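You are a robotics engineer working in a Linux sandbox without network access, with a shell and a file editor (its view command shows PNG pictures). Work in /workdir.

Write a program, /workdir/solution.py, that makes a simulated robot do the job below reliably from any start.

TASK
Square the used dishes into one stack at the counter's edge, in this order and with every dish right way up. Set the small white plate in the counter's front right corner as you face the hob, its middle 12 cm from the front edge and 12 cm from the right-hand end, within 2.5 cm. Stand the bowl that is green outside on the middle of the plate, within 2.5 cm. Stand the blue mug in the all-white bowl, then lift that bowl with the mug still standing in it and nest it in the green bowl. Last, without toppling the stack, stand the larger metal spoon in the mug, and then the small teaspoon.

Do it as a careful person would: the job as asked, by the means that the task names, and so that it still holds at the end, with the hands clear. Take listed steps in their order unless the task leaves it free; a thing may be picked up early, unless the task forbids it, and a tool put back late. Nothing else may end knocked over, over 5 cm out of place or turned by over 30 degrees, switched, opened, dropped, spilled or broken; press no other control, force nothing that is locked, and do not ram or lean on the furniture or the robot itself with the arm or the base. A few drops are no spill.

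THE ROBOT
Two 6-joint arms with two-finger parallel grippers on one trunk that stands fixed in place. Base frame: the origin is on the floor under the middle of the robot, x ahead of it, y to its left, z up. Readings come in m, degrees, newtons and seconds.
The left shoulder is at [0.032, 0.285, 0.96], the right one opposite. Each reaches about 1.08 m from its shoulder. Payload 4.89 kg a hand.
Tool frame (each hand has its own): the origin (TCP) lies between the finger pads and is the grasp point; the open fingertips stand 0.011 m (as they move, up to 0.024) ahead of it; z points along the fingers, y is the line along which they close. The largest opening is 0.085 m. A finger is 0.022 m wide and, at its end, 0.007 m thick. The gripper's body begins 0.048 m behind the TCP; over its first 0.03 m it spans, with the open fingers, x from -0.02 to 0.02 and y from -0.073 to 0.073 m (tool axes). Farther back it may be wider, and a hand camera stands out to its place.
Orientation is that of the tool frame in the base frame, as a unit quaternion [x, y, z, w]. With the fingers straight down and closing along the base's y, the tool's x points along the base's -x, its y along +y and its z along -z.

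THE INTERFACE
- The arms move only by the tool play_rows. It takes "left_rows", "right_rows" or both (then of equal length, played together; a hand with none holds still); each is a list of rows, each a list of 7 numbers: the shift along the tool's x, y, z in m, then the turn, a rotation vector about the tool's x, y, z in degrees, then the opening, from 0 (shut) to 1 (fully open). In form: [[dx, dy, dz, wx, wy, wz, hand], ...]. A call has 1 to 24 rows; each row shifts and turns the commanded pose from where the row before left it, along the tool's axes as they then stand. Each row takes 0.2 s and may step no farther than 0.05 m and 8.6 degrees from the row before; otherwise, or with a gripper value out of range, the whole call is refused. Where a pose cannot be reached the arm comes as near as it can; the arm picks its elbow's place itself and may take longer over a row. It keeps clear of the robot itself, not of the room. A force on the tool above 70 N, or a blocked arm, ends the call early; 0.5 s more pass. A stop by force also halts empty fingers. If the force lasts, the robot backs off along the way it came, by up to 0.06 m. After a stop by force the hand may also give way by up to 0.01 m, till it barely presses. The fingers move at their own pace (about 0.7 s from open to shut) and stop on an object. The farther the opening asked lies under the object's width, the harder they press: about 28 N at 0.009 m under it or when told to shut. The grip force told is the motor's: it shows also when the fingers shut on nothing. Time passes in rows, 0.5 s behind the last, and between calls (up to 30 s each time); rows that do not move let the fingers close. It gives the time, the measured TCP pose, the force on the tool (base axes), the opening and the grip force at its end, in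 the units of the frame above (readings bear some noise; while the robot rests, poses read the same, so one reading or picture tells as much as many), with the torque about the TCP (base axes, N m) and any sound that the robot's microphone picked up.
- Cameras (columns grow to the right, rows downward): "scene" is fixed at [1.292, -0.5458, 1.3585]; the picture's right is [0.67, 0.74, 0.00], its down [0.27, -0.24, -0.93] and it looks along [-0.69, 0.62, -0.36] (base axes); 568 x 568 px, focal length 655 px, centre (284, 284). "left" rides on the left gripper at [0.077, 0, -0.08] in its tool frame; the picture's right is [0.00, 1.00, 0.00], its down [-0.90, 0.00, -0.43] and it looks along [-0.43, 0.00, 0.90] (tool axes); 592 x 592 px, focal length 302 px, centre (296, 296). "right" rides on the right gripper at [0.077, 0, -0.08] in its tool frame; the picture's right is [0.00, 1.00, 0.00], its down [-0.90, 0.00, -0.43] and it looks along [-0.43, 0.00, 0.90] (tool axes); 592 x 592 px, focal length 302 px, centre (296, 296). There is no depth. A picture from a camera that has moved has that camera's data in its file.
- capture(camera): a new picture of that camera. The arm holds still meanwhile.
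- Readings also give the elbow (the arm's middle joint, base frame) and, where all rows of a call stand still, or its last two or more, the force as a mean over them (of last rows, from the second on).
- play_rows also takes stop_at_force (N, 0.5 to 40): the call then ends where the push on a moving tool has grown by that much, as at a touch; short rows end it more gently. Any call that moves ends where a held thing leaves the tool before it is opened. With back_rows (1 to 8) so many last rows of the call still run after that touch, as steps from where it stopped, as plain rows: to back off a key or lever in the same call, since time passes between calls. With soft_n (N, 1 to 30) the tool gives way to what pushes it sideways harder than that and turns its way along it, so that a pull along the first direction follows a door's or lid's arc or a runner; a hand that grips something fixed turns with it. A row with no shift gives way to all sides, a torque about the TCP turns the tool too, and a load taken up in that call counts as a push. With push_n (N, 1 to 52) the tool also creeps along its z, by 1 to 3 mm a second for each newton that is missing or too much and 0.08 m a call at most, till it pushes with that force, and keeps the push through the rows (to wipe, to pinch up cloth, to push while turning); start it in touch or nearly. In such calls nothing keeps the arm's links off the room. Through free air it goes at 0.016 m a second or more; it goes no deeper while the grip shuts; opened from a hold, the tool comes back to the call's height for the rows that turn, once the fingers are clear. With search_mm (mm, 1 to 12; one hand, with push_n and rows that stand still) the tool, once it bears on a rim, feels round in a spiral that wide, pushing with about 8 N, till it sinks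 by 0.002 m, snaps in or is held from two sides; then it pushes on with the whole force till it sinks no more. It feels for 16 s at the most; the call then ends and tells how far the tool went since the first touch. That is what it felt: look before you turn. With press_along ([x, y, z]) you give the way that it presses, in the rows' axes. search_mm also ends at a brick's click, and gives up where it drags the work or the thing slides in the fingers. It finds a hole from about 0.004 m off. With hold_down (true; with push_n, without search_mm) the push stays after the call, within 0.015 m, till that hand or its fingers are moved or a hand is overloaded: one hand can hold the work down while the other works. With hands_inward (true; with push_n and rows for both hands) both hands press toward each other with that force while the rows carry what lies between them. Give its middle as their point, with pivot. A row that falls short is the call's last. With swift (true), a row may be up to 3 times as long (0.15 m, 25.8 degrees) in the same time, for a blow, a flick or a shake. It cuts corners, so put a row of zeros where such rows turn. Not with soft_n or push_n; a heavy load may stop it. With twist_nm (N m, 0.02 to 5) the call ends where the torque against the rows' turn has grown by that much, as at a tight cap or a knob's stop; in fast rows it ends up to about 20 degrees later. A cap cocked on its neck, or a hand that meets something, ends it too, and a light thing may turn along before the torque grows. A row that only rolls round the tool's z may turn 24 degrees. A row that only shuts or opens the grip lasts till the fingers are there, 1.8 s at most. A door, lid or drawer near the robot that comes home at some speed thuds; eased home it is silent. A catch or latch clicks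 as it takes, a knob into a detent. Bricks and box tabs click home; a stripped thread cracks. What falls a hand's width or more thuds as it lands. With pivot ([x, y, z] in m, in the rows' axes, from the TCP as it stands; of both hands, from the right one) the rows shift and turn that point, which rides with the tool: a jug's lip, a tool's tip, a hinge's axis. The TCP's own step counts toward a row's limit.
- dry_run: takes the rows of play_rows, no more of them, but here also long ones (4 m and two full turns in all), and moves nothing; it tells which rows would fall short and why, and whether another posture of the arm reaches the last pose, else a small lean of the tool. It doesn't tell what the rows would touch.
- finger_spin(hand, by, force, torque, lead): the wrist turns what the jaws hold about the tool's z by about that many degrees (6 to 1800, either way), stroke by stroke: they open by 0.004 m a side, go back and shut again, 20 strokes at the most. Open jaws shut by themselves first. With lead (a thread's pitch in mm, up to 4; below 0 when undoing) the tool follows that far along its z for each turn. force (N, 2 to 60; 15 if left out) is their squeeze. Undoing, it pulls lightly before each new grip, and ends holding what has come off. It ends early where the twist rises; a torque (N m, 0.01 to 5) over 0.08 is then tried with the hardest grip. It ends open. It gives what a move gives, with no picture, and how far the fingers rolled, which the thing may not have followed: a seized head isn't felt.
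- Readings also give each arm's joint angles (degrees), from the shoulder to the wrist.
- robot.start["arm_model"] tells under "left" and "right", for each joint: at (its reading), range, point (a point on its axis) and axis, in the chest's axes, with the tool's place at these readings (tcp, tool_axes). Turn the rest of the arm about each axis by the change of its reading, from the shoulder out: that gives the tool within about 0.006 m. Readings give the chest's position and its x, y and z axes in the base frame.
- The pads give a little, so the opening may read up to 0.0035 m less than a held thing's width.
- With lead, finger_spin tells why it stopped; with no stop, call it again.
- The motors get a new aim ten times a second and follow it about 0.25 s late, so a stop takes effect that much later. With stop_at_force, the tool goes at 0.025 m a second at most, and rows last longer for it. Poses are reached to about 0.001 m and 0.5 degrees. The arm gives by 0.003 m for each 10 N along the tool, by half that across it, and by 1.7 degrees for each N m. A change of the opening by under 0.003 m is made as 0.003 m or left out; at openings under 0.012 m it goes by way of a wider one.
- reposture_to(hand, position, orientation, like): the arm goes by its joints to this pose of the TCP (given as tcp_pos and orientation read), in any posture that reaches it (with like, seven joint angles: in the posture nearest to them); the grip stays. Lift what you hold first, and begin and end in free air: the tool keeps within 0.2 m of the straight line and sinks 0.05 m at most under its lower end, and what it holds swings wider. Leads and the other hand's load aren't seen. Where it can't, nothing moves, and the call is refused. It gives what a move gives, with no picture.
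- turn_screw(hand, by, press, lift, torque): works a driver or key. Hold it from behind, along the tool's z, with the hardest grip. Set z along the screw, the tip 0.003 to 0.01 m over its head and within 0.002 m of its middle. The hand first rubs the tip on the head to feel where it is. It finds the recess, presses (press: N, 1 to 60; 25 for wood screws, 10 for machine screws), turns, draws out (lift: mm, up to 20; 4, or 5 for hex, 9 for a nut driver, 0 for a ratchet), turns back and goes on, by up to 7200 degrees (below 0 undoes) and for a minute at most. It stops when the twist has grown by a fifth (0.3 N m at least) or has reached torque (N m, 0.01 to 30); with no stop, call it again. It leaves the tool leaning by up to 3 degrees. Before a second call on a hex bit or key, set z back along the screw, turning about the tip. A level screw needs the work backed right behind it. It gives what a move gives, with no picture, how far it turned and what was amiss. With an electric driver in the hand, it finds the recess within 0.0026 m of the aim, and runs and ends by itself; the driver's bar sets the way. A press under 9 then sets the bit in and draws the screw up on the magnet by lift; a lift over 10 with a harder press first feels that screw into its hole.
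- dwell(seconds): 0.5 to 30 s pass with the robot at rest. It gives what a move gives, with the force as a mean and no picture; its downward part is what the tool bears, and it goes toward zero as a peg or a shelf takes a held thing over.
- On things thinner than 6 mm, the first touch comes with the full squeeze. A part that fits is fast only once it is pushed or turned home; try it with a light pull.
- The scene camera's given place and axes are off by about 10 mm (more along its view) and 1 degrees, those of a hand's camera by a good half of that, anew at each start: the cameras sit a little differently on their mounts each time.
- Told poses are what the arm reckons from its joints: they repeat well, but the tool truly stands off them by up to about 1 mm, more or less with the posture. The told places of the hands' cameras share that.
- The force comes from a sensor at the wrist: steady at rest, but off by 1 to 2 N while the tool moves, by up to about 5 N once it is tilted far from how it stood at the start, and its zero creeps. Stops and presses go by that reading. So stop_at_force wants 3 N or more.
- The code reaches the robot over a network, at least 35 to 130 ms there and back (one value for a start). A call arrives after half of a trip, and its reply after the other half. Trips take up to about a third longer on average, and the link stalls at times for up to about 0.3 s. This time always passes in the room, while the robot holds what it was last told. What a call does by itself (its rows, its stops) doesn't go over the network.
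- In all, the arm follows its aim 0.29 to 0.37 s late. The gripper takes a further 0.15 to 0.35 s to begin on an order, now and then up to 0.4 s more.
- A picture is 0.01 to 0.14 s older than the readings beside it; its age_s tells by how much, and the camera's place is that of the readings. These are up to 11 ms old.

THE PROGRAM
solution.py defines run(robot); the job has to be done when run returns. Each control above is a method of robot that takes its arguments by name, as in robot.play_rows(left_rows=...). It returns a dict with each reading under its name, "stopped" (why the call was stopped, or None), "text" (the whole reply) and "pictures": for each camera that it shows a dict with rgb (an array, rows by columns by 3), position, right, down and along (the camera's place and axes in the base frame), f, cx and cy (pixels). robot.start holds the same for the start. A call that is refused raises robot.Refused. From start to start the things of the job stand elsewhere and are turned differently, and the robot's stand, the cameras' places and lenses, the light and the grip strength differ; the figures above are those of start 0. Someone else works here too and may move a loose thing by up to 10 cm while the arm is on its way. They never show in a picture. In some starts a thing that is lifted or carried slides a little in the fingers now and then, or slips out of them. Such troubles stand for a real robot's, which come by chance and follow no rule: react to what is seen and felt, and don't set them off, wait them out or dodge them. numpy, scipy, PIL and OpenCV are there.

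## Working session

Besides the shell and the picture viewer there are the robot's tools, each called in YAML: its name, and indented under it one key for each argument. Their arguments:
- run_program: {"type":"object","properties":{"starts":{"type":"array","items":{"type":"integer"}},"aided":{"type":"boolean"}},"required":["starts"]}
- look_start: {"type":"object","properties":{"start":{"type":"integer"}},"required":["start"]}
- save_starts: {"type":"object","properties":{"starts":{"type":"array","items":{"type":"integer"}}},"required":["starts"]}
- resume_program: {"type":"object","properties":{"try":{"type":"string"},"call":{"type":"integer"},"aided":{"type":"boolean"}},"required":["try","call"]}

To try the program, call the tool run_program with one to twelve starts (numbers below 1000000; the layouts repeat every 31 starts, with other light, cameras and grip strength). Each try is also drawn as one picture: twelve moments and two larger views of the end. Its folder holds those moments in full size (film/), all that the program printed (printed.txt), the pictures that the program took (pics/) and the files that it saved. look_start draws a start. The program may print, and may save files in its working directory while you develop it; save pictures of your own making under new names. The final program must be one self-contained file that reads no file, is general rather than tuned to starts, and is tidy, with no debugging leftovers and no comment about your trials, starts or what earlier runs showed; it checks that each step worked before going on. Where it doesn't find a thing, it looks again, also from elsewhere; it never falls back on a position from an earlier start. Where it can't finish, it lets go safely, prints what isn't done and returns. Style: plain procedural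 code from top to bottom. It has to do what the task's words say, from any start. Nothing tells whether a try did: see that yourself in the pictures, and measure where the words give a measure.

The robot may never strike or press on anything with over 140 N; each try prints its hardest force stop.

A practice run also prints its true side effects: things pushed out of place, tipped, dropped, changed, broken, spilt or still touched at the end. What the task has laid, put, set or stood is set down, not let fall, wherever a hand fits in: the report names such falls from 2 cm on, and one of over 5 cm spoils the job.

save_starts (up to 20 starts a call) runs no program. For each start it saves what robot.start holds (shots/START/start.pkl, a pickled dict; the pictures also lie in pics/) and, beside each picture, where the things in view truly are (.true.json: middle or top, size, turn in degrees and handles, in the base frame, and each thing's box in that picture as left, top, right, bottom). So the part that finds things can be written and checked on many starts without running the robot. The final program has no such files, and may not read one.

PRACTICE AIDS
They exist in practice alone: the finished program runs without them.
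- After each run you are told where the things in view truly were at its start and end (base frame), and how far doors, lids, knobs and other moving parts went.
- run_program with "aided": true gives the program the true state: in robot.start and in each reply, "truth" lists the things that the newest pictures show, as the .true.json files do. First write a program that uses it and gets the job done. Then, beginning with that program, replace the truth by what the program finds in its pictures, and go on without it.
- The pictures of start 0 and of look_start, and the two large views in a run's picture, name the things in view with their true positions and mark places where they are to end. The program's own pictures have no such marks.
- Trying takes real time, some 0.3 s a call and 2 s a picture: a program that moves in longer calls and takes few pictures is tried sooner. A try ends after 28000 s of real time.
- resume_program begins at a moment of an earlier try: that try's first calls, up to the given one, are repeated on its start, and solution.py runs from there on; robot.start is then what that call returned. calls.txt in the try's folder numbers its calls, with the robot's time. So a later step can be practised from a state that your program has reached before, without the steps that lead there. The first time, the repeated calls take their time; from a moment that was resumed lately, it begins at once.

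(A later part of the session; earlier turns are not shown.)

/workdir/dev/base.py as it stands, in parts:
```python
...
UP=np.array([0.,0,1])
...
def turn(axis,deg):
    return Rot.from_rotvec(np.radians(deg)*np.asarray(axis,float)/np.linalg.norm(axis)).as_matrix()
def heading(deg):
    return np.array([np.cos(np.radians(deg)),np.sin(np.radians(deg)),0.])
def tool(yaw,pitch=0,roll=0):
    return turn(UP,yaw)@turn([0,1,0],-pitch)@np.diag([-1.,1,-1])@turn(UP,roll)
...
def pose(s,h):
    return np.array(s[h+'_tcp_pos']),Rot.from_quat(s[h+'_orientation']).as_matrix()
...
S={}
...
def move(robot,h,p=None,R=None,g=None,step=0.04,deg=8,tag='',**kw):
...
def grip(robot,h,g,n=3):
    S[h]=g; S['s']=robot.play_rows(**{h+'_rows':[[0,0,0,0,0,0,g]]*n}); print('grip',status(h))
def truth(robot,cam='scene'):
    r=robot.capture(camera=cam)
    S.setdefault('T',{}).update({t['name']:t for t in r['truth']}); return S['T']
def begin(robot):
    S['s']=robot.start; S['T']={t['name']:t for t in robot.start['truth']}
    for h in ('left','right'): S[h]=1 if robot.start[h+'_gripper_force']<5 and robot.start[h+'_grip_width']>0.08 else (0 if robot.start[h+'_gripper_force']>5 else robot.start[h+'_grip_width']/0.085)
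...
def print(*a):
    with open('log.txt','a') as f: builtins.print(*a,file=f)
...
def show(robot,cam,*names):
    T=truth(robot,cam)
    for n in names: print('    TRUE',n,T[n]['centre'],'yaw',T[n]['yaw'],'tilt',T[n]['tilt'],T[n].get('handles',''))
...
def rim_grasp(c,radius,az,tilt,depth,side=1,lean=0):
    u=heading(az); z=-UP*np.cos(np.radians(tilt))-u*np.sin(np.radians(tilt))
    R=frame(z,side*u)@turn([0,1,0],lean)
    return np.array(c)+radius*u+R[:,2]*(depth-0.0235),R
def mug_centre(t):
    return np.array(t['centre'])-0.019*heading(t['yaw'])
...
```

View /workdir/v/a.jpg

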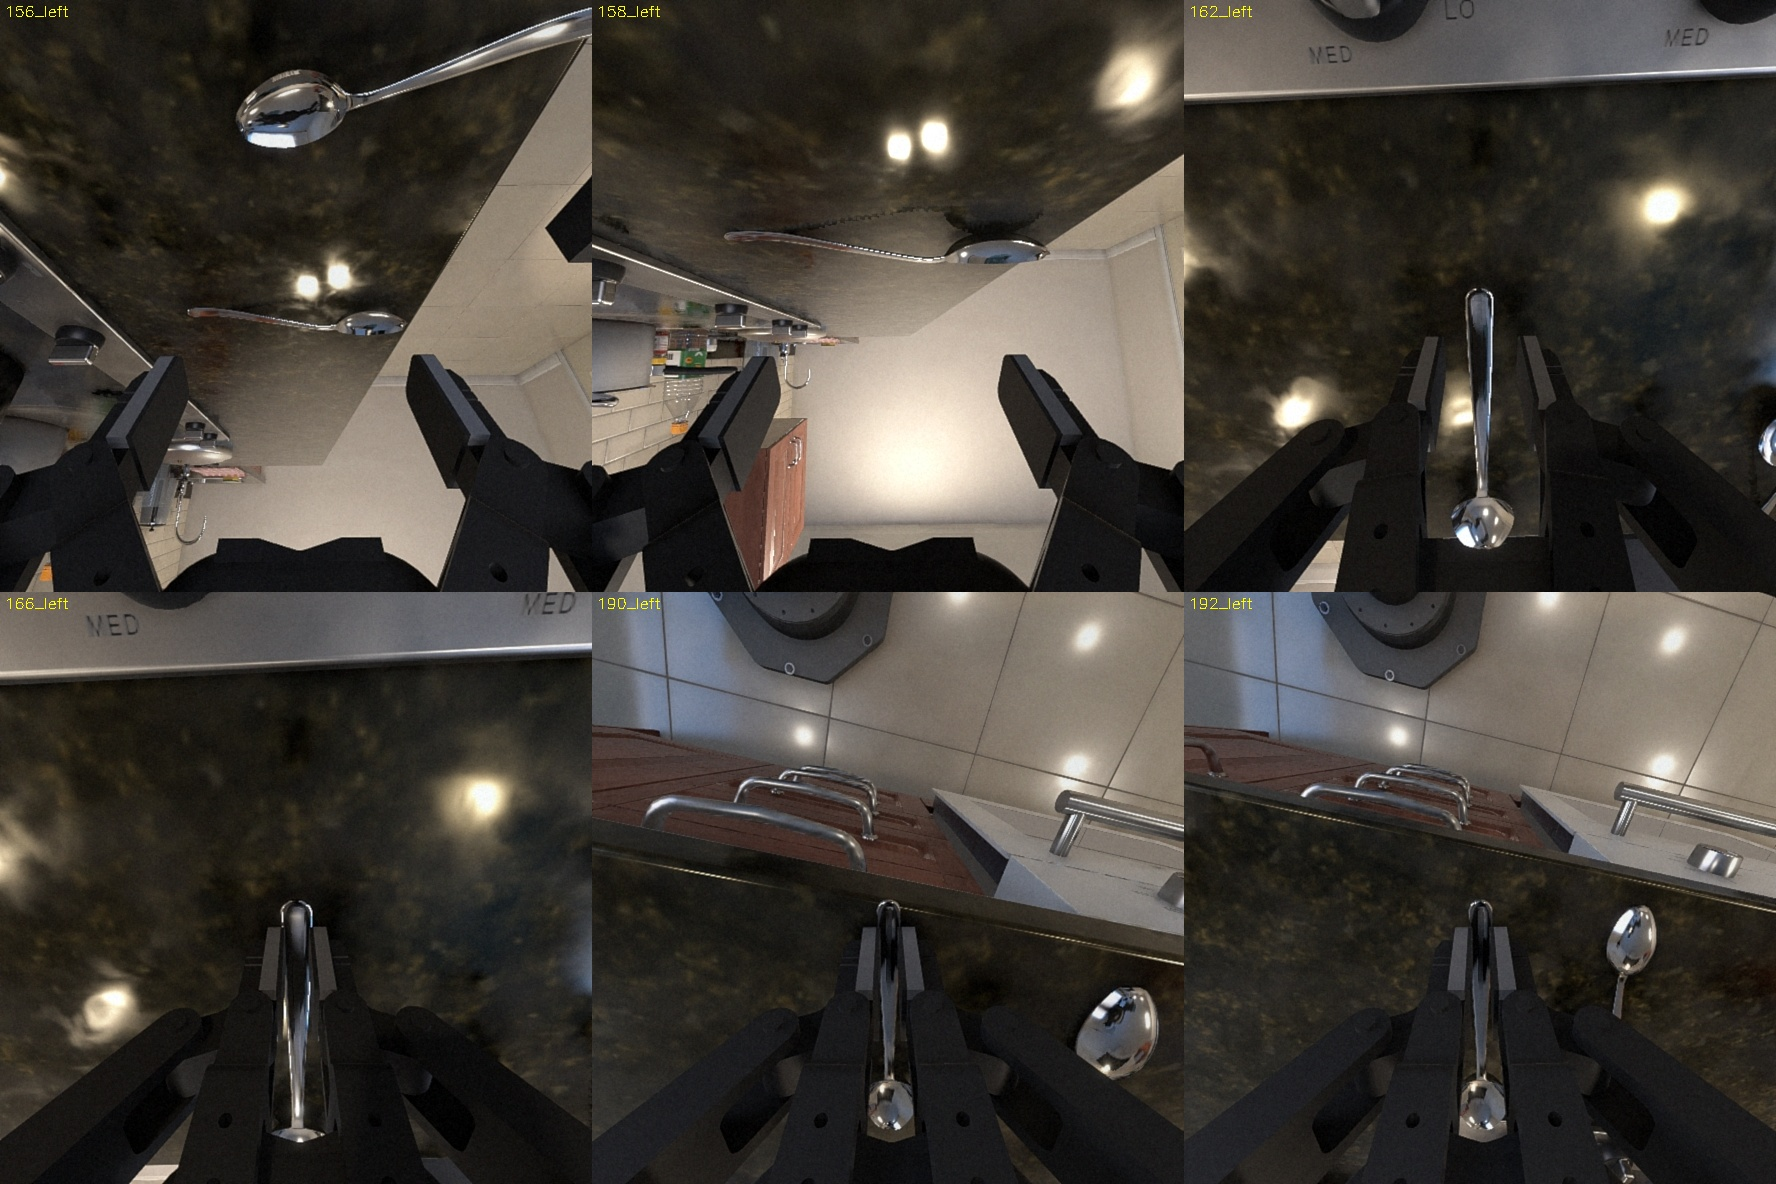

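```bash
cd /workdir; cat > dev/e6.py <<'E'
def rel(robot,h,name,tag):
    t=truth(robot,h)[name]; p,R=pose(S['s'],h)
    c=R.T@(np.array(t['centre'])-p); 
    print('   REL',tag,name,np.round(c*1000),'tilt',t['tilt'],'w',S['s'][h+'_grip_width'],'gf',S['s'][h+'_gripper_force'],(S['s']['stopped'] or '')[:60])
def run(robot):
    begin(robot); top=0.91; h='left'
    move(robot,h,[0.55,0.45,1.2],tool(0),0.35); T=truth(robot,h)
    for name,L,d,g in (('spoon',0.189,0.06,0),('teaspoon',0.14,0.035,0),('spoon',0.189,0.06,0.005/0.085),('teaspoon',0.14,0.035,0.003/0.085)):
        t=T[name]; c=np.array(t['centre']); u=heading(t['yaw'])
        p=c-u*(L/2-d); p[2]=top+0.0237; R=tool(t['yaw'])
        move(robot,h,p+0.1*UP,R,0.3,tag='above')
        t=truth(robot,h)[name]; c=np.array(t['centre']); u=heading(t['yaw'])
        p=c-u*(L/2-d); p[2]=top+0.0237; R=tool(t['yaw'])
        move(robot,h,p+0.008*UP,R)
        move(robot,h,p-0.003*UP,R,step=0.002,stop_at_force=3,tag='in')
        grip(robot,h,g); rel(robot,h,name,'grip %.2f'%g)
        move(robot,h,p+0.2*UP,step=0.02,tag='lift'); rel(robot,h,name,'lift')
        move(robot,h,None,R@turn([0,1,0],80),tag='turn'); 
        S['s']=robot.dwell(seconds=10); rel(robot,h,name,'turned')
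        move(robot,h,p+0.2*UP,R,tag='back'); rel(robot,h,name,'back')
        move(robot,h,p+0.002*UP,R,tag='down',step=0.03); grip(robot,h,0.3)
        move(robot,h,p+0.1*UP,R); truth(robot,h)
E
cat dev/base.py dev/e6.py > solution.py
```

```text
(no output)
```

run_program:
  starts: [4,0,1,2]
  aided: true

```text
start 4: the program ran to its end; ended at 141 s after 70 calls; force stops 0; side effects: none; picture: runs/009_start4/film.png
truly, at the start (base frame, m): side plate middle [0.497, -0.073, 0.92], turned -6.0 degrees; counter front strip top [0.535, 0.7, 0.91], turned -90.0 degrees; scrap bowl middle [0.7, 0.14, 0.944], turned -90.0 degrees; mug middle [0.875, -0.257, 0.957], turned -9.0 degrees; cereal bowl middle [0.527, 0.177, 0.944], turned -175.0 degrees; spoon middle [0.51, 0.485, 0.919], turned 178.0 degrees; teaspoon middle [0.466, 0.306, 0.917], turned 13.0 degrees
truly, at the end (base frame, m): side plate middle [0.497, -0.073, 0.92], turned -6.0 degrees; counter front strip top [0.535, 0.7, 0.91], turned -90.0 degrees; scrap bowl middle [0.7, 0.14, 0.944], turned -90.0 degrees; mug middle [0.875, -0.257, 0.957], turned -9.0 degrees; cereal bowl middle [0.527, 0.177, 0.944], turned -175.0 degrees; spoon middle [0.509, 0.483, 0.919], turned 178.0 degrees; teaspoon middle [0.461, 0.306, 0.917], turned 13.0 degrees; front right knob middle [0.71, 0.4, 0.93], turned to 0.0 degrees (shut 0.0, open 240.0); oven temperature dial middle [0.393, 0.53, 0.816], turned to 0.0 degrees (shut 0.0, open 260.0); top utensil unit drawer middle [0.655, 0.203, 0.789], slid to 0.0 (shut 0.0, open 0.475); back right knob middle [0.71, 0.51, 0.93], turned to 0.0 degrees (shut 0.0, open 240.0)
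truly, parts that move: front right knob turns from 0 (shut) to 240 (open) degrees: 0 at the start, 0 to 0 on the way, 0 at the end; back right knob turns from 0 (shut) to 240 (open) degrees: 0 at the start, 0 to 0 on the way, 0 at the end; warming knob turns from 0 (shut) to 240 (open) degrees: 0 at the start, 0 to 0 on the way, 0 at the end; oven temperature dial turns from 0 (shut) to 260 (open) degrees: 0 at the start, 0 to 0 on the way, 0 at the end; top utensil unit drawer slides from 0 (shut) to 475 (open) mm: 0 at the start, 0 to 0 on the way, 0 at the end; back left knob turns from 0 (shut) to 240 (open) degrees: 0 at the start, 0 to 0 on the way, 0 at the end; second utensil unit drawer slides from 0 (shut) to 475 (open) mm: 0 at the start, 0 to 0 on the way, 0 at the end

start 0: the program ran to its end; ended at 135 s after 70 calls; force stops 0; side effects: none; picture: runs/009_start0/film.png
truly, at the start (base frame, m): side plate middle [0.532, -0.024, 0.92], turned -172.0 degrees; counter front strip top [0.585, 0.7, 0.91], turned -90.0 degrees; scrap bowl middle [0.75, 0.151, 0.944], turned 101.0 degrees; mug middle [0.886, -0.247, 0.957], turned -3.0 degrees; cereal bowl middle [0.565, 0.2, 0.944], turned -90.0 degrees; spoon middle [0.618, 0.637, 0.919], turned 148.0 degrees; teaspoon middle [0.546, 0.396, 0.917], turned 72.0 degrees
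truly, at the end (base frame, m): side plate middle [0.532, -0.024, 0.92], turned -172.0 degrees; counter front strip top [0.585, 0.7, 0.91], turned -90.0 degrees; scrap bowl middle [0.75, 0.151, 0.944], turned 101.0 degrees; mug middle [0.886, -0.247, 0.957], turned -3.0 degrees; cereal bowl middle [0.565, 0.2, 0.944], turned -90.0 degrees; spoon middle [0.617, 0.637, 0.919], turned 148.0 degrees; teaspoon middle [0.545, 0.396, 0.917], turned 71.0 degrees; front right knob middle [0.76, 0.4, 0.93], turned to 0.0 degrees (shut 0.0, open 240.0); back right knob middle [0.76, 0.51, 0.93], turned to 0.0 degrees (shut 0.0, open 240.0); top utensil unit drawer middle [0.705, 0.203, 0.789], slid to 0.0 (shut 0.0, open 0.475); onion slice middle [0.937, 0.197, 0.943], turned 141.0 degrees; onion slice middle [0.938, 0.201, 0.933], turned 162.0 degrees; onion slice middle [0.922, 0.156, 0.937], turned -158.0 degrees
truly, parts that move: front right knob turns from 0 (shut) to 240 (open) degrees: 0 at the start, 0 to 0 on the way, 0 at the end; back right knob turns from 0 (shut) to 240 (open) degrees: 0 at the start, 0 to 0 on the way, 0 at the end; oven temperature dial turns from 0 (shut) to 260 (open) degrees: 0 at the start, 0 to 0 on the way, 0 at the end; warming knob turns from 0 (shut) to 240 (open) degrees: 0 at the start, 0 to 0 on the way, 0 at the end; top utensil unit drawer slides from 0 (shut) to 475 (open) mm: 0 at the start, 0 to 0 on the way, 0 at the end; oven door turns from 0 (shut) to 88 (open) degrees: -0 at the start, -0 to -0 on the way, -0 at the end; back left knob turns from 0 (shut) to 240 (open) degrees: 0 at the start, 0 to 0 on the way, 0 at the end; second utensil unit drawer slides from 0 (shut) to 475 (open) mm: 0 at the start, 0 to 0 on the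 way, 0 at the end

start 1: the program ran to its end; ended at 137 s after 70 calls; force stops 0; side effects: none; picture: runs/009_start1/film.png
truly, at the start (base frame, m): side plate middle [0.533, -0.076, 0.92], turned -7.0 degrees; counter front strip top [0.535, 0.75, 0.91], turned -90.0 degrees; scrap bowl middle [0.684, 0.271, 0.944], turned -166.0 degrees; mug middle [0.762, -0.284, 0.957], turned -51.0 degrees; cereal bowl middle [0.504, 0.157, 0.944], turned 89.0 degrees; spoon middle [0.503, 0.548, 0.919], turned 178.0 degrees; teaspoon middle [0.542, 0.437, 0.917], turned 42.0 degrees; front right knob middle [0.71, 0.45, 0.93], turned to 0.0 degrees (shut 0.0, open 240.0)
truly, at the end (base frame, m): side plate middle [0.533, -0.076, 0.92], turned -7.0 degrees; counter front strip top [0.535, 0.75, 0.91], turned -90.0 degrees; scrap bowl middle [0.684, 0.271, 0.944], turned -166.0 degrees; mug middle [0.762, -0.284, 0.957], turned -51.0 degrees; cereal bowl middle [0.504, 0.157, 0.944], turned 89.0 degrees; spoon middle [0.56, 0.5, 0.919], turned -175.0 degrees; teaspoon middle [0.537, 0.43, 0.917], turned 41.0 degrees; front right knob middle [0.71, 0.45, 0.93], turned to 0.0 degrees (shut 0.0, open 240.0); back right knob middle [0.71, 0.56, 0.93], turned to 0.0 degrees (shut 0.0, open 240.0); top utensil unit drawer middle [0.655, 0.253, 0.789], slid to 0.0 (shut 0.0, open 0.475); second utensil unit drawer middle [0.655, 0.253, 0.643], slid to 0.0 (shut 0.0, open 0.475)
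truly, parts that move: front right knob turns from 0 (shut) to 240 (open) degrees: 0 at the start, 0 to 0 on the way, 0 at the end; back right knob turns from 0 (shut) to 240 (open) degrees: 0 at the start, 0 to 0 on the way, 0 at the end; warming knob turns from 0 (shut) to 240 (open) degrees: 0 at the start, 0 to 0 on the way, 0 at the end; oven temperature dial turns from 0 (shut) to 260 (open) degrees: 0 at the start, 0 to 0 on the way, 0 at the end; top utensil unit drawer slides from 0 (shut) to 475 (open) mm: 0 at the start, 0 to 0 on the way, 0 at the end; second utensil unit drawer slides from 0 (shut) to 475 (open) mm: 0 at the start, 0 to 0 on the way, 0 at the end

start 2: the program ran to its end; ended at 131 s after 70 calls; force stops 0; side effects: none; picture: runs/009_start2/film.png
truly, at the start (base frame, m): side plate middle [0.535, -0.07, 0.92], turned -90.0 degrees; counter front strip top [0.535, 0.65, 0.91], turned -90.0 degrees; scrap bowl middle [0.716, 0.149, 0.944], turned -176.0 degrees; mug middle [0.684, -0.395, 0.957], turned 73.0 degrees; cereal bowl middle [0.515, 0.15, 0.944], turned -90.0 degrees; spoon middle [0.496, 0.541, 0.919], turned 82.0 degrees; teaspoon middle [0.595, 0.437, 0.917], turned 111.0 degrees; front right knob middle [0.71, 0.35, 0.93], turned to 0.0 degrees (shut 0.0, open 240.0)
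truly, at the end (base frame, m): side plate middle [0.535, -0.07, 0.92], turned -90.0 degrees; counter front strip top [0.535, 0.65, 0.91], turned -90.0 degrees; scrap bowl middle [0.716, 0.149, 0.944], turned -176.0 degrees; mug middle [0.684, -0.395, 0.957], turned 73.0 degrees; cereal bowl middle [0.515, 0.15, 0.944], turned -90.0 degrees; spoon middle [0.502, 0.519, 0.919], turned 78.0 degrees; teaspoon middle [0.604, 0.429, 0.917], turned 112.0 degrees; front right knob middle [0.71, 0.35, 0.93], turned to 0.0 degrees (shut 0.0, open 240.0); back right knob middle [0.71, 0.46, 0.93], turned to 0.0 degrees (shut 0.0, open 240.0); warming knob middle [0.71, 0.65, 0.93], turned to 0.0 degrees (shut 0.0, open 240.0); oven temperature dial middle [0.393, 0.48, 0.816], turned to 0.0 degrees (shut 0.0, open 260.0); glass lid middle [0.931, 0.485, 1.073], turned -90.0 degrees; stock pot middle [0.931, 0.483, 0.982], turned -90.0 degrees; top utensil unit drawer middle [0.655, 0.153, 0.789], slid to 0.0 (shut 0.0, open 0.475); steel bowl middle [0.929, 0.117, 0.949], turned -90.0 degrees
truly, parts that move: front right knob turns from 0 (shut) to 240 (open) degrees: 0 at the start, 0 to 0 on the way, 0 at the end; back right knob turns from 0 (shut) to 240 (open) degrees: 0 at the start, 0 to 0 on the way, 0 at the end; warming knob turns from 0 (shut) to 240 (open) degrees: 0 at the start, 0 to 0 on the way, 0 at the end; oven temperature dial turns from 0 (shut) to 260 (open) degrees: 0 at the start, 0 to 0 on the way, 0 at the end; oven mode dial turns from 0 (shut) to 270 (open) degrees: 0 at the start, 0 to 0 on the way, 0 at the end; back left knob turns from 0 (shut) to 240 (open) degrees: 0 at the start, 0 to 0 on the way, 0 at the end; top utensil unit drawer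 slides from 0 (shut) to 475 (open) mm: 0 at the start, 0 to 0 on the way, 0 at the end; oven door turns from 0 (shut) to 88 (open) degrees: -0 at the start, -0 to -0 on the way, -0 at the end
```

```bash
cd /workdir; for d in $(ls -d runs/* | tail -4); do echo $d; grep 'REL\|held\|no path' $d/log.txt | cut -c1-150; done
```

```text
runs/009_start0
   REL grip 0.00 spoon [-34.   0.  15.] tilt 1 w 0.0108 gf 28.0 
   REL lift spoon [-34.   0.  15.] tilt 1 w 0.0108 gf 27.6 
   REL turned spoon [-35.  -0.  15.] tilt 80 w 0.0108 gf 27.9 
   REL back spoon [-34.  -0.  16.] tilt 1 w 0.0108 gf 27.6 
   REL grip 0.00 teaspoon [-35.   0.  18.] tilt 1 w 0.0089 gf 27.5 
   REL lift teaspoon [-35.  -0.  17.] tilt 1 w 0.0089 gf 27.7 
   REL turned teaspoon [-34.  -0.  17.] tilt 80 w 0.0089 gf 28.5 
   REL back teaspoon [-35.   0.  17.] tilt 2 w 0.0089 gf 28.2 
   REL grip 0.06 spoon [-35.   0.  15.] tilt 1 w 0.0108 gf 15.7 
   REL lift spoon [-35.   1.  16.] tilt 1 w 0.0108 gf 16.3 
   REL turned spoon [-35.   0.  16.] tilt 80 w 0.0108 gf 15.6 
   REL back spoon [-34.   0.  16.] tilt 2 w 0.0108 gf 16.0 
   REL grip 0.04 teaspoon [-35.  -1.  17.] tilt 2 w 0.0089 gf 20.7 
   REL lift teaspoon [-35.  -1.  18.] tilt 2 w 0.0089 gf 21.1 
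   REL turned teaspoon [-35.  -1.  18.] tilt 80 w 0.0089 gf 21.2 
   REL back teaspoon [-35.  -1.  17.] tilt 2 w 0.0089 gf 21.6 
runs/009_start1
   REL grip 0.00 spoon [24. 38. 15.] tilt 17 w 0.0 gf 22.9 
   REL lift spoon [ 26.  38. 215.] tilt 17 w 0.0 gf 23.2 
   REL turned spoon [-207.   37.   62.] tilt 17 w 0.0 gf 23.4 
   REL back spoon [ 25.  38. 215.] tilt 17 w 0.0 gf 23.2 
   REL grip 0.00 teaspoon [-35.   0.  18.] tilt 1 w 0.0088 gf 30.9 
   REL lift teaspoon [-35.  -0.  17.] tilt 1 w 0.0088 gf 30.6 
   REL turned teaspoon [-36.  -0.  17.] tilt 80 w 0.0088 gf 31.0 
   REL back teaspoon [-35.  -0.  17.] tilt 1 w 0.0088 gf 30.5 
   REL grip 0.06 spoon [-35.   1.  16.] tilt 16 w 0.0108 gf 19.6 
   REL lift spoon [-35.   0.  16.] tilt 16 w 0.0108 gf 18.7 
   REL turned spoon [-35.   2.  16.] tilt 81 w 0.0108 gf 19.3 
   REL back spoon [-35.   1.  17.] tilt 17 w 0.0108 gf 19.0 
   REL grip 0.04 teaspoon [-34.  -0.  18.] tilt 0 w 0.0088 gf 23.9 
   REL lift teaspoon [-35.  -0.  17.] tilt 0 w 0.0088 gf 23.7 
   REL turned teaspoon [-35.  -0.  18.] tilt 80 w 0.0088 gf 24.0 
   REL back teaspoon [-33.  -1.  18.] tilt 3 w 0.0084 gf 24.0 
runs/009_start2
   REL grip 0.00 spoon [-35.  -0.  15.] tilt 0 w 0.0107 gf 38.2 
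lift left err [ 0.4 -0.8 -0.1] 0.0 t=13.3 p=[0.4916, 0.506, 1.1336] F=[-0.5, -0.5, -0.5] T=[0.08, -0.06, -0.01] w=0.0 gf=27.0 stopped in row 10 (left 
   REL lift spoon [-26.   1. 215.] tilt 0 w 0.0 gf 27.0 stopped in row 10 (left hand): the held thing left the tool;
   REL turned spoon [-216.    0.   12.] tilt 0 w 0.0 gf 26.9 
   REL back spoon [-26.  -1. 215.] tilt 0 w 0.0 gf 28.0 
   REL grip 0.00 teaspoon [-35.  -0.  17.] tilt 0 w 0.0088 gf 37.8 
   REL lift teaspoon [-36.  -0.  16.] tilt 0 w 0.0088 gf 37.6 
   REL turned teaspoon [-35.  -1.  18.] tilt 80 w 0.0088 gf 38.0 
   REL back teaspoon [-35.  -1.  17.] tilt 0 w 0.0088 gf 37.7 
   REL grip 0.06 spoon [-34.  -1.  15.] tilt 13 w 0.0105 gf 23.9 
lift left err [  0.4   0.9 -99.4] 0.3 t=75.8 p=[0.4892, 0.4997, 1.0343] F=[-0.1, -0.4, -0.3] T=[0.06, 0.0, -0.01] w=0.0047 gf=0.2 stopped in row 6 (le
   REL lift spoon [-20.  -7. 115.] tilt 14 w 0.0047 gf 0.2 stopped in row 6 (left hand): the held thing left the tool; 
   REL turned spoon [-117.   -7.    0.] tilt 14 w 0.0047 gf 0.0 
   REL back spoon [-22.  -4. 214.] tilt 14 w 0.0047 gf 0.0 
   REL grip 0.04 teaspoon [-35.  -0.  17.] tilt 0 w 0.0088 gf 27.3 
lift left err [  0.8  -0.6 -43.9] 0.3 t=108.2 p=[0.6083, 0.4027, 1.0898] F=[-0.2, -0.3, 0.0] T=[0.03, 0.0, -0.01] w=0.0025 gf=0.1 stopped in row 8 (le
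   REL lift teaspoon [-27.  -3. 173.] tilt 6 w 0.0025 gf 0.1 stopped in row 8 (left hand): the held thing left the tool; 
   REL turned teaspoon [-175.   -4.    4.] tilt 0 w 0.0025 gf 0.2 
   REL back teaspoon [-25.  -3. 217.] tilt 0 w 0.0025 gf 0.2 
runs/009_start4
   REL grip 0.00 spoon [-35.   0.  15.] tilt 2 w 0.0107 gf 36.9 
   REL lift spoon [-35.   0.  15.] tilt 2 w 0.0107 gf 36.0 
   REL turned spoon [-35.   0.  16.] tilt 80 w 0.0107 gf 36.8 
   REL back spoon [-35.   0.  16.] tilt 2 w 0.0107 gf 36.8 
   REL grip 0.00 teaspoon [-35.  -0.  17.] tilt 2 w 0.0088 gf 36.8 
   REL lift teaspoon [-33.  -0.  19.] tilt 4 w 0.0085 gf 37.2 
   REL turned teaspoon [-32.   0.  19.] tilt 82 w 0.0085 gf 37.0 
   REL back teaspoon [-30.   0.  20.] tilt 4 w 0.0085 gf 36.9 
   REL grip 0.06 spoon [-35.   0.  15.] tilt 0 w 0.0107 gf 22.0 
   REL lift spoon [-35.   0.  16.] tilt 0 w 0.0107 gf 22.1 
   REL turned spoon [-34.  -0.  16.] tilt 80 w 0.0107 gf 21.7 
   REL back spoon [-34.  -1.  16.] tilt 1 w 0.0107 gf 22.2 
   REL grip 0.04 teaspoon [-35.  -0.  17.] tilt 3 w 0.0088 gf 28.1 
   REL lift teaspoon [-35.  -0.  17.] tilt 3 w 0.0088 gf 28.6 
   REL turned teaspoon [-35.  -0.  17.] tilt 80 w 0.0088 gf 28.0 
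   REL back teaspoon [-35.   0.  17.] tilt 3 w 0.0088 gf 28.4 
```

```bash
cd /workdir; cat > dev/e7.py <<'E'
def rel(robot,h,name,tag):
    T=truth(robot,h); t=T[name]; p,R=pose(S['s'],h)
    c=np.array(t['centre'])-p; s=S['s']
    print('   REL',tag,name,np.round(c*1000),'z',t['centre'][2],'tilt',t['tilt'],'yaw',t['yaw'],'w',s[h+'_grip_width'],'gf',s[h+'_gripper_force'],'Fz',s[h+'_wrist_force'][2],(s['stopped'] or '')[:60], ('mug tilt %d'%T['mug']['tilt']) if name=='cereal bowl' else '')
def transfer(robot,h,name,grasp,target,lift,opening,low):
    for k in range(3):
        t=S['T'][name]; p,R,back,c=grasp(t)
        move(robot,h,p+back+0.11*UP,R,opening); t=truth(robot,h)[name]
        p,R,back,c=grasp(t)
        move(robot,h,p+back,R,opening); t2=truth(robot,h)[name]
        if np.linalg.norm(np.subtract(t2['centre'],t['centre']))>0.004: print('REL MOVED',name,t['centre'],t2['centre']); move(robot,h,p+back+0.11*UP); continue
        move(robot,h,p,R,step=0.01,stop_at_force=8)
        grip(robot,h,0); rel(robot,h,name,'grip')
        d=(target()-c)*[1,1,0]
        for tag,q in (('lift',p+lift*UP),('half',p+lift*UP+d/2),('over',p+lift*UP+d)):
            if S['s'][h+'_grip_width']<0.001: break
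            move(robot,h,q,step=0.02); rel(robot,h,name,tag)
        if S['s'][h+'_grip_width']<0.001:
            grip(robot,h,opening); move(robot,h,pose(S['s'],h)[0]+0.1*UP); truth(robot,'scene'); truth(robot,h); continue
        move(robot,h,p+d+low*UP,step=0.004,stop_at_force=7); rel(robot,h,name,'down')
        grip(robot,h,opening); q=pose(S['s'],h)[0]
        move(robot,h,q+back,step=0.02); move(robot,h,q+back+0.12*UP); rel(robot,h,name,'free'); return
def run(robot):
    begin(robot); top=0.91; T=S['T']
    goal=np.array(T['counter front strip']['top'])+[-0.135+0.12,-1.1+0.12,0]
    move(robot,'right',[0.4,-0.5,1.25],tool(30),1)
    def plate(t):
        az=-20; g=0.016; tilt=30; depth=0.013; c=np.array(t['centre'])
        R=tool(az,90-tilt,90); z=R[:,2]; n=np.cross(z,np.cross(UP,z)); n/=np.linalg.norm(n)
        low=np.array([c[0],c[1],top+0.0028])-0.099*heading(az)+heading(az)*(depth*np.cos(np.radians(tilt))-0.007*np.sin(np.radians(tilt)))
        return low-z*0.0235+n*(g/2+0.007),R,-0.035*heading(az)+0.003*UP,c
    def bowl(az,depth):
        def f(t):
            c=np.array(t['centre']); c[2]=top+0.068
            p,R=rim_grasp(c,0.0725,az,20,depth,side=-1); return p,R,-0.04*R[:,2],c
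        return f
    def mug(t):
        c=mug_centre(t); c[2]=top+0.095
        az=min([a for a in range(-260,-60,20) if np.cos(np.radians(a-t['yaw']))<0.4],key=lambda a:abs(a+140))
        p,R=rim_grasp(c,0.0365,az,0,0.025,side=-1); return p,R,0.045*UP,c+0.0065*heading(t['yaw'])
    transfer(robot,'left','side plate',plate,lambda:goal,0.03,0.016/0.085,0)
    move(robot,'left',[0.42,0.5,1.2],tool(0),1)
    transfer(robot,'right','scrap bowl',bowl(-130,0.016),lambda:np.array(T['side plate']['centre']),0.085,0.3,0)
    transfer(robot,'right','mug',mug,lambda:np.array(T['cereal bowl']['centre']),0.095,0.3,0)
    az=min([a for a in range(-170,-40,10) if -0.6<np.cos(np.radians(a-T['mug']['yaw']))<0.6],key=lambda a:abs(a+110))
    transfer(robot,'right','cereal bowl',bowl(az,0.016),lambda:np.array(T['scrap bowl']['centre']),0.095,0.24,0.02)
    show(robot,'right','side plate','scrap bowl','cereal bowl','mug')
E
cat dev/base.py dev/e7.py > solution.py
```

```text
(no output)
```

run_program:
  starts: [2,1,3]
  aided: true

```text
start 2: the program ran to its end; ended at 111 s after 79 calls; force stops 0; side effects: none; picture: runs/010_start2/film.png
truly, at the start (base frame, m): side plate middle [0.535, -0.07, 0.92], turned -90.0 degrees; counter front strip top [0.535, 0.65, 0.91], turned -90.0 degrees; scrap bowl middle [0.716, 0.149, 0.944], turned -176.0 degrees; mug middle [0.684, -0.395, 0.957], turned 73.0 degrees; cereal bowl middle [0.515, 0.15, 0.944], turned -90.0 degrees; spoon middle [0.496, 0.541, 0.919], turned 82.0 degrees; teaspoon middle [0.595, 0.437, 0.917], turned 111.0 degrees; front right knob middle [0.71, 0.35, 0.93], turned to 0.0 degrees (shut 0.0, open 240.0)
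truly, at the end (base frame, m): side plate middle [0.521, -0.331, 0.92], turned -90.0 degrees; counter front strip top [0.535, 0.65, 0.91], turned -90.0 degrees; scrap bowl middle [0.522, -0.332, 0.95], turned -176.0 degrees; mug middle [0.528, -0.322, 1.001], turned 71.0 degrees; cereal bowl middle [0.523, -0.333, 0.975], turned -91.0 degrees; spoon middle [0.496, 0.541, 0.919], turned 82.0 degrees; teaspoon middle [0.595, 0.437, 0.917], turned 111.0 degrees; oven temperature dial middle [0.393, 0.48, 0.816], turned to 0.0 degrees (shut 0.0, open 260.0); back right knob middle [0.71, 0.46, 0.93], turned to 0.0 degrees (shut 0.0, open 240.0); warming knob middle [0.71, 0.65, 0.93], turned to 0.0 degrees (shut 0.0, open 240.0); front right knob middle [0.71, 0.35, 0.93], turned to 0.0 degrees (shut 0.0, open 240.0)
truly, parts that move: front right knob turns from 0 (shut) to 240 (open) degrees: 0 at the start, 0 to 0 on the way, 0 at the end; top utensil unit drawer slides from 0 (shut) to 475 (open) mm: 0 at the start, 0 to 0 on the way, 0 at the end; second utensil unit drawer slides from 0 (shut) to 475 (open) mm: 0 at the start, 0 to 0 on the way, 0 at the end; store cupboard door turns from 0 (shut) to 108 (open) degrees: 0 at the start, 0 to 0 on the way, 0 at the end; oven temperature dial turns from 0 (shut) to 260 (open) degrees: 0 at the start, 0 to 0 on the way, 0 at the end; back right knob turns from 0 (shut) to 240 (open) degrees: 0 at the start, 0 to 0 on the way, 0 at the end; warming knob turns from 0 (shut) to 240 (open) degrees: 0 at the start, 0 to 0 on the way, 0 at the end

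start 1: the program ran to its end; ended at 109 s after 79 calls; force stops 0; side effects: none; picture: runs/010_start1/film.png
truly, at the start (base frame, m): side plate middle [0.533, -0.076, 0.92], turned -7.0 degrees; counter front strip top [0.535, 0.75, 0.91], turned -90.0 degrees; scrap bowl middle [0.684, 0.271, 0.944], turned -166.0 degrees; mug middle [0.762, -0.284, 0.957], turned -51.0 degrees; cereal bowl middle [0.504, 0.157, 0.944], turned 89.0 degrees; spoon middle [0.503, 0.548, 0.919], turned 178.0 degrees; teaspoon middle [0.542, 0.437, 0.917], turned 42.0 degrees; front right knob middle [0.71, 0.45, 0.93], turned to 0.0 degrees (shut 0.0, open 240.0)
truly, at the end (base frame, m): side plate middle [0.52, -0.232, 0.92], turned -8.0 degrees; counter front strip top [0.535, 0.75, 0.91], turned -90.0 degrees; scrap bowl middle [0.522, -0.23, 0.95], turned -163.0 degrees; mug middle [0.531, -0.237, 1.001], turned -51.0 degrees; cereal bowl middle [0.523, -0.228, 0.975], turned 90.0 degrees; spoon middle [0.503, 0.548, 0.919], turned 178.0 degrees; teaspoon middle [0.542, 0.437, 0.917], turned 42.0 degrees; front right knob middle [0.71, 0.45, 0.93], turned to 0.0 degrees (shut 0.0, open 240.0); back right knob middle [0.71, 0.56, 0.93], turned to 0.0 degrees (shut 0.0, open 240.0)
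truly, parts that move: front right knob turns from 0 (shut) to 240 (open) degrees: 0 at the start, 0 to 0 on the way, 0 at the end; top utensil unit drawer slides from 0 (shut) to 475 (open) mm: 0 at the start, 0 to 0 on the way, 0 at the end; store cupboard door turns from 0 (shut) to 108 (open) degrees: 0 at the start, 0 to 0 on the way, 0 at the end; back right knob turns from 0 (shut) to 240 (open) degrees: 0 at the start, 0 to 0 on the way, 0 at the end; oven temperature dial turns from 0 (shut) to 260 (open) degrees: 0 at the start, 0 to 0 on the way, 0 at the end; second utensil unit drawer slides from 0 (shut) to 475 (open) mm: 0 at the start, 0 to 0 on the way, 0 at the end

start 3: the program ran to its end; ended at 110 s after 79 calls; force stops 0; side effects: none; picture: runs/010_start3/film.png
truly, at the start (base frame, m): side plate middle [0.517, -0.024, 0.92], turned 78.0 degrees; counter front strip top [0.535, 0.75, 0.91], turned -90.0 degrees; scrap bowl middle [0.7, 0.19, 0.944], turned -90.0 degrees; mug middle [0.781, -0.189, 0.957], turned -14.0 degrees; cereal bowl middle [0.46, 0.214, 0.944], turned 80.0 degrees; spoon middle [0.476, 0.505, 0.919], turned 176.0 degrees; teaspoon middle [0.567, 0.394, 0.917], turned -36.0 degrees; front right knob middle [0.71, 0.45, 0.93], turned to 0.0 degrees (shut 0.0, open 240.0)
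truly, at the end (base frame, m): side plate middle [0.522, -0.23, 0.92], turned 78.0 degrees; counter front strip top [0.535, 0.75, 0.91], turned -90.0 degrees; scrap bowl middle [0.522, -0.229, 0.95], turned -89.0 degrees; mug middle [0.534, -0.23, 1.002], turned -14.0 degrees; cereal bowl middle [0.522, -0.229, 0.975], turned 80.0 degrees; spoon middle [0.476, 0.505, 0.919], turned 176.0 degrees; teaspoon middle [0.567, 0.394, 0.917], turned -36.0 degrees; front right knob middle [0.71, 0.45, 0.93], turned to 0.0 degrees (shut 0.0, open 240.0)
truly, parts that move: front right knob turns from 0 (shut) to 240 (open) degrees: 0 at the start, 0 to 0 on the way, 0 at the end; top utensil unit drawer slides from 0 (shut) to 475 (open) mm: 0 at the start, 0 to 0 on the way, 0 at the end; second utensil unit drawer slides from 0 (shut) to 475 (open) mm: 0 at the start, 0 to 0 on the way, 0 at the end; store cupboard door turns from 0 (shut) to 108 (open) degrees: 0 at the start, 0 to 0 on the way, 0 at the end; oven temperature dial turns from 0 (shut) to 260 (open) degrees: 0 at the start, 0 to 0 on the way, 0 at the end; back right knob turns from 0 (shut) to 240 (open) degrees: 0 at the start, 0 to 0 on the way, 0 at the end
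```

```bash
cd /workdir; for d in $(ls -d runs/* | tail -3); do echo $d; grep 'REL\|TRUE\|no path' $d/log.txt | cut -c1-170; done
```

```text
runs/010_start1
   REL grip side plate [ 98. -37. -17.] z 0.921 tilt 2 yaw -8.0 w 0.0032 gf 27.3 Fz -0.2  
   REL lift side plate [ 98. -36. -23.] z 0.945 tilt 6 yaw -8.0 w 0.0036 gf 27.2 Fz -3.6  
   REL half side plate [ 97. -36. -24.] z 0.943 tilt 6 yaw -8.0 w 0.0036 gf 27.4 Fz -3.5  
   REL over side plate [ 98. -37. -23.] z 0.944 tilt 5 yaw -8.0 w 0.0036 gf 26.8 Fz -4.0  
   REL down side plate [ 98. -37. -17.] z 0.922 tilt 2 yaw -8.0 w 0.0032 gf 26.7 Fz -0.5  
   REL free side plate [ 131.  -50. -142.] z 0.92 tilt 0 yaw -8.0 w 0.016 gf 0.0 Fz -0.5  
   REL grip scrap bowl [ 48.  59. -41.] z 0.944 tilt 1 yaw -163.0 w 0.0044 gf 28.5 Fz 0.7  
   REL lift scrap bowl [ 48.  60. -40.] z 1.031 tilt 1 yaw -163.0 w 0.0044 gf 28.8 Fz -3.9  
   REL half scrap bowl [ 48.  60. -40.] z 1.031 tilt 1 yaw -163.0 w 0.0044 gf 28.5 Fz -3.1  
   REL over scrap bowl [ 49.  59. -40.] z 1.03 tilt 1 yaw -163.0 w 0.0044 gf 28.6 Fz -3.0  
   REL down scrap bowl [ 49.  60. -39.] z 0.951 tilt 2 yaw -163.0 w 0.0044 gf 28.5 Fz -1.9 stopped in row 22 (right hand): the force on the tool change 
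   REL free scrap bowl [  58.   70. -198.] z 0.95 tilt 0 yaw -163.0 w 0.026 gf 0.0 Fz -0.9  
   REL grip mug [ 40.  11. -47.] z 0.958 tilt 0 yaw -48.0 w 0.0056 gf 30.2 Fz 1.1  
   REL lift mug [ 39.  11. -47.] z 1.05 tilt 1 yaw -47.0 w 0.0056 gf 30.0 Fz -3.4  
   REL half mug [ 39.  11. -48.] z 1.051 tilt 1 yaw -47.0 w 0.0056 gf 29.9 Fz -3.0  
   REL over mug [ 38.  10. -48.] z 1.05 tilt 1 yaw -50.0 w 0.0056 gf 29.9 Fz -3.0  
   REL down mug [ 38.  10. -47.] z 0.971 tilt 0 yaw -50.0 w 0.0056 gf 29.7 Fz -2.4 stopped in row 23 (right hand): the force on the tool change 
   REL free mug [  40.    8. -214.] z 0.97 tilt 1 yaw -51.0 w 0.026 gf 0.1 Fz -0.3  
   REL grip cereal bowl [ 25.  71. -41.] z 0.944 tilt 0 yaw 90.0 w 0.0056 gf 29.8 Fz 0.4  mug tilt 1
   REL lift cereal bowl [ 25.  71. -42.] z 1.04 tilt 1 yaw 90.0 w 0.0056 gf 30.0 Fz -6.5  mug tilt 1
   REL half cereal bowl [ 24.  68. -54.] z 1.023 tilt 9 yaw 90.0 w 0.0072 gf 30.8 Fz -7.0  mug tilt 8
   REL over cereal bowl [ 25.  67. -55.] z 1.024 tilt 9 yaw 90.0 w 0.0072 gf 30.5 Fz -5.7  mug tilt 9
   REL down cereal bowl [ 26.  72. -44.] z 0.975 tilt 0 yaw 90.0 w 0.0056 gf 29.5 Fz -4.7 stopped in row 18 (right hand): the force on the tool change mug tilt 1
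   REL free cereal bowl [  32.   84. -201.] z 0.975 tilt 0 yaw 90.0 w 0.02 gf 0.1 Fz -0.4  mug tilt 1
    TRUE side plate [0.52, -0.232, 0.92] yaw -8.0 tilt 0 
    TRUE scrap bowl [0.522, -0.23, 0.95] yaw -163.0 tilt 0 
    TRUE cereal bowl [0.523, -0.228, 0.975] yaw 90.0 tilt 0 
    TRUE mug [0.531, -0.237, 1.001] yaw -51.0 tilt 1 [[0.566, -0.278, 1.008]]
runs/010_start2
   REL grip side plate [ 99. -37. -16.] z 0.921 tilt 1 yaw -90.0 w 0.0032 gf 33.8 Fz -3.0  
   REL lift side plate [ 99. -37. -22.] z 0.946 tilt 5 yaw -90.0 w 0.0032 gf 33.8 Fz -6.6  
   REL half side plate [ 98. -37. -21.] z 0.947 tilt 5 yaw -90.0 w 0.0032 gf 33.4 Fz -6.9  
   REL over side plate [ 99. -37. -22.] z 0.945 tilt 5 yaw -90.0 w 0.0032 gf 33.9 Fz -6.6  
   REL down side plate [ 99. -37. -16.] z 0.922 tilt 2 yaw -90.0 w 0.0032 gf 33.6 Fz -3.9  
   REL free side plate [ 131.  -48. -141.] z 0.92 tilt 0 yaw -90.0 w 0.016 gf 0.1 Fz -3.4  
   REL grip scrap bowl [ 49.  57. -40.] z 0.944 tilt 0 yaw -177.0 w 0.0047 gf 35.7 Fz 0.5  
   REL lift scrap bowl [ 49.  57. -39.] z 1.031 tilt 1 yaw -177.0 w 0.0047 gf 35.4 Fz -3.4  
   REL half scrap bowl [ 49.  57. -38.] z 1.031 tilt 1 yaw -177.0 w 0.0047 gf 36.0 Fz -2.7  
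   REL over scrap bowl [ 49.  57. -39.] z 1.032 tilt 1 yaw -177.0 w 0.0047 gf 35.6 Fz -2.8  
   REL down scrap bowl [ 50.  57. -38.] z 0.951 tilt 2 yaw -177.0 w 0.0045 gf 35.3 Fz -1.1 stopped in row 22 (right hand): the force on the tool change 
   REL free scrap bowl [  57.   68. -197.] z 0.95 tilt 0 yaw -176.0 w 0.026 gf 0.2 Fz -0.2  
   REL grip mug [ 34.  40. -46.] z 0.958 tilt 0 yaw 70.0 w 0.0065 gf 37.5 Fz 1.3  
   REL lift mug [ 34.  38. -51.] z 1.047 tilt 2 yaw 70.0 w 0.006 gf 37.0 Fz -3.1  
   REL half mug [ 34.  38. -51.] z 1.048 tilt 2 yaw 70.0 w 0.006 gf 37.3 Fz -3.6  
   REL over mug [ 34.  38. -51.] z 1.048 tilt 2 yaw 70.0 w 0.006 gf 37.2 Fz -3.1  
   REL down mug [ 34.  40. -49.] z 0.972 tilt 1 yaw 70.0 w 0.006 gf 37.2 Fz -3.0 stopped in row 22 (right hand): the force on the tool change 
   REL free mug [  34.   42. -217.] z 0.97 tilt 2 yaw 72.0 w 0.026 gf 0.0 Fz -0.5  
   REL grip cereal bowl [ 74.  13. -41.] z 0.944 tilt 0 yaw -91.0 w 0.0053 gf 36.3 Fz 0.6  mug tilt 3
   REL lift cereal bowl [ 74.  13. -42.] z 1.038 tilt 0 yaw -91.0 w 0.0055 gf 35.8 Fz -6.2  mug tilt 3
   REL half cereal bowl [ 74.  13. -41.] z 1.038 tilt 0 yaw -91.0 w 0.0055 gf 35.9 Fz -6.1  mug tilt 3
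   REL over cereal bowl [ 74.  13. -41.] z 1.039 tilt 0 yaw -91.0 w 0.0055 gf 36.3 Fz -5.9  mug tilt 3
   REL down cereal bowl [ 74.  13. -41.] z 0.975 tilt 0 yaw -91.0 w 0.0055 gf 36.4 Fz -4.5 stopped in row 19 (right hand): the force on the tool change mug tilt 3
   REL free cereal bowl [  88.   15. -199.] z 0.975 tilt 0 yaw -91.0 w 0.02 gf 0.0 Fz 0.1  mug tilt 3
    TRUE side plate [0.521, -0.331, 0.92] yaw -90.0 tilt 0 
    TRUE scrap bowl [0.522, -0.332, 0.95] yaw -176.0 tilt 0 
    TRUE cereal bowl [0.523, -0.333, 0.975] yaw -91.0 tilt 0 
    TRUE mug [0.528, -0.322, 1.001] yaw 71.0 tilt 3 [[0.545, -0.271, 1.007]]
runs/010_start3
   REL grip side plate [ 99. -37. -16.] z 0.921 tilt 1 yaw 78.0 w 0.004 gf 24.9 Fz 0.2  
   REL lift side plate [ 99. -36. -24.] z 0.943 tilt 6 yaw 78.0 w 0.0044 gf 25.9 Fz -3.4  
   REL half side plate [ 99. -36. -24.] z 0.943 tilt 6 yaw 78.0 w 0.0044 gf 25.0 Fz -3.0  
   REL over side plate [ 99. -36. -24.] z 0.944 tilt 6 yaw 78.0 w 0.0044 gf 25.5 Fz -3.3  
   REL down side plate [100. -37. -17.] z 0.921 tilt 1 yaw 78.0 w 0.004 gf 24.6 Fz -0.6  
   REL free side plate [ 132.  -48. -140.] z 0.92 tilt 0 yaw 78.0 w 0.016 gf 0.0 Fz -0.4  
   REL grip scrap bowl [ 47.  57. -41.] z 0.944 tilt 1 yaw -90.0 w 0.0052 gf 26.0 Fz 0.4  
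   REL lift scrap bowl [ 48.  57. -40.] z 1.031 tilt 1 yaw -90.0 w 0.0052 gf 26.5 Fz -3.4  
   REL half scrap bowl [ 48.  58. -40.] z 1.03 tilt 1 yaw -90.0 w 0.0052 gf 26.5 Fz -3.4  
   REL over scrap bowl [ 48.  58. -39.] z 1.03 tilt 1 yaw -90.0 w 0.0052 gf 26.8 Fz -3.4  
   REL down scrap bowl [ 47.  58. -39.] z 0.951 tilt 1 yaw -89.0 w 0.0052 gf 26.4 Fz -1.9 stopped in row 22 (right hand): the force on the tool change 
   REL free scrap bowl [  57.   69. -197.] z 0.95 tilt 0 yaw -89.0 w 0.026 gf 0.1 Fz -0.3  
   REL grip mug [ 45.  20. -46.] z 0.958 tilt 0 yaw -12.0 w 0.0064 gf 28.2 Fz 1.4  
   REL lift mug [ 44.  19. -47.] z 1.051 tilt 2 yaw -12.0 w 0.0064 gf 28.2 Fz -3.2  
   REL half mug [ 44.  19. -47.] z 1.051 tilt 2 yaw -12.0 w 0.0064 gf 27.5 Fz -3.0  
   REL over mug [ 44.  19. -48.] z 1.051 tilt 2 yaw -12.0 w 0.0064 gf 28.1 Fz -2.9  
   REL down mug [ 44.  19. -47.] z 0.971 tilt 1 yaw -12.0 w 0.0064 gf 27.2 Fz -1.8 stopped in row 23 (right hand): the force on the tool change 
   REL free mug [  44.   18. -212.] z 0.971 tilt 2 yaw -12.0 w 0.0252 gf 0.0 Fz -0.2  
   REL grip cereal bowl [ 27.  70. -41.] z 0.944 tilt 1 yaw 80.0 w 0.0036 gf 24.5 Fz 0.1  mug tilt 4
   REL lift cereal bowl [ 26.  67. -48.] z 1.032 tilt 5 yaw 80.0 w 0.0048 gf 25.9 Fz -6.9  mug tilt 10
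   REL half cereal bowl [ 25.  67. -47.] z 1.03 tilt 5 yaw 80.0 w 0.0052 gf 26.2 Fz -6.7  mug tilt 11
   REL over cereal bowl [ 26.  67. -48.] z 1.032 tilt 5 yaw 80.0 w 0.0052 gf 26.1 Fz -6.3  mug tilt 10
   REL down cereal bowl [ 26.  70. -41.] z 0.975 tilt 0 yaw 80.0 w 0.0036 gf 24.4 Fz -3.9 stopped in row 19 (right hand): the force on the tool change mug tilt 5
   REL free cereal bowl [  31.   83. -198.] z 0.975 tilt 0 yaw 80.0 w 0.02 gf 0.1 Fz -0.6  mug tilt 5
    TRUE side plate [0.522, -0.23, 0.92] yaw 78.0 tilt 0 
    TRUE scrap bowl [0.522, -0.229, 0.95] yaw -89.0 tilt 0 
    TRUE cereal bowl [0.522, -0.229, 0.975] yaw 80.0 tilt 0 
    TRUE mug [0.534, -0.23, 1.002] yaw -14.0 tilt 5 [[0.586, -0.243, 1.009]]
```

```bash
cd /workdir; tail -22 runs/010_start3/calls.txt | head -8; cat > dev/e8.py <<'E'
def rel(robot,h,name,tag):
    t=truth(robot,h)[name]; p,R=pose(S['s'],h)
    c=R.T@(np.array(t['centre'])-p); 
    print('   REL',tag,name,np.round(c*1000),'z',p[2],'tilt',t['tilt'],'w',S['s'][h+'_grip_width'],'gf',S['s'][h+'_gripper_force'],(S['s']['stopped'] or '')[:60])
def run(robot):
    begin(robot); top=0.91; h='left'
    move(robot,h,[0.55,0.45,1.2],tool(0),0.35); T=truth(robot,h)
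    for name,L,d,g in (('spoon',0.189,0.06,0),('spoon',0.189,0.10,0),('teaspoon',0.14,0.07,0),('teaspoon',0.14,0.035,0)):
        t=T[name]; c=np.array(t['centre']); u=heading(t['yaw'])
        p=c-u*(L/2-d); p[2]=top+0.0237; R=tool(t['yaw'])
        move(robot,h,p+0.1*UP,R,0.3,tag='above')
        move(robot,h,p+0.008*UP,R)
        move(robot,h,p-0.003*UP,R,step=0.002,stop_at_force=3,tag='in')
        grip(robot,h,g); rel(robot,h,name,'grip %.3f'%d)
        for k in range(1,8):
            move(robot,h,p+0.03*k*UP,step=0.015,tag='lift'); rel(robot,h,name,'lift')
            if S['s'][h+'_grip_width']<0.002: break
        move(robot,h,p+0.002*UP,R,tag='down',step=0.03); grip(robot,h,0.3)
        move(robot,h,p+0.1*UP,R); truth(robot,h)
E
cat dev/base.py dev/e8.py > solution.py
```

```text
58 85.2 s play_rows
59 85.2 s capture
60 87.0 s play_rows
61 87.1 s capture
62 88.4 s play_rows
63 88.5 s capture
64 90.8 s play_rows
65 92.5 s play_rows
```

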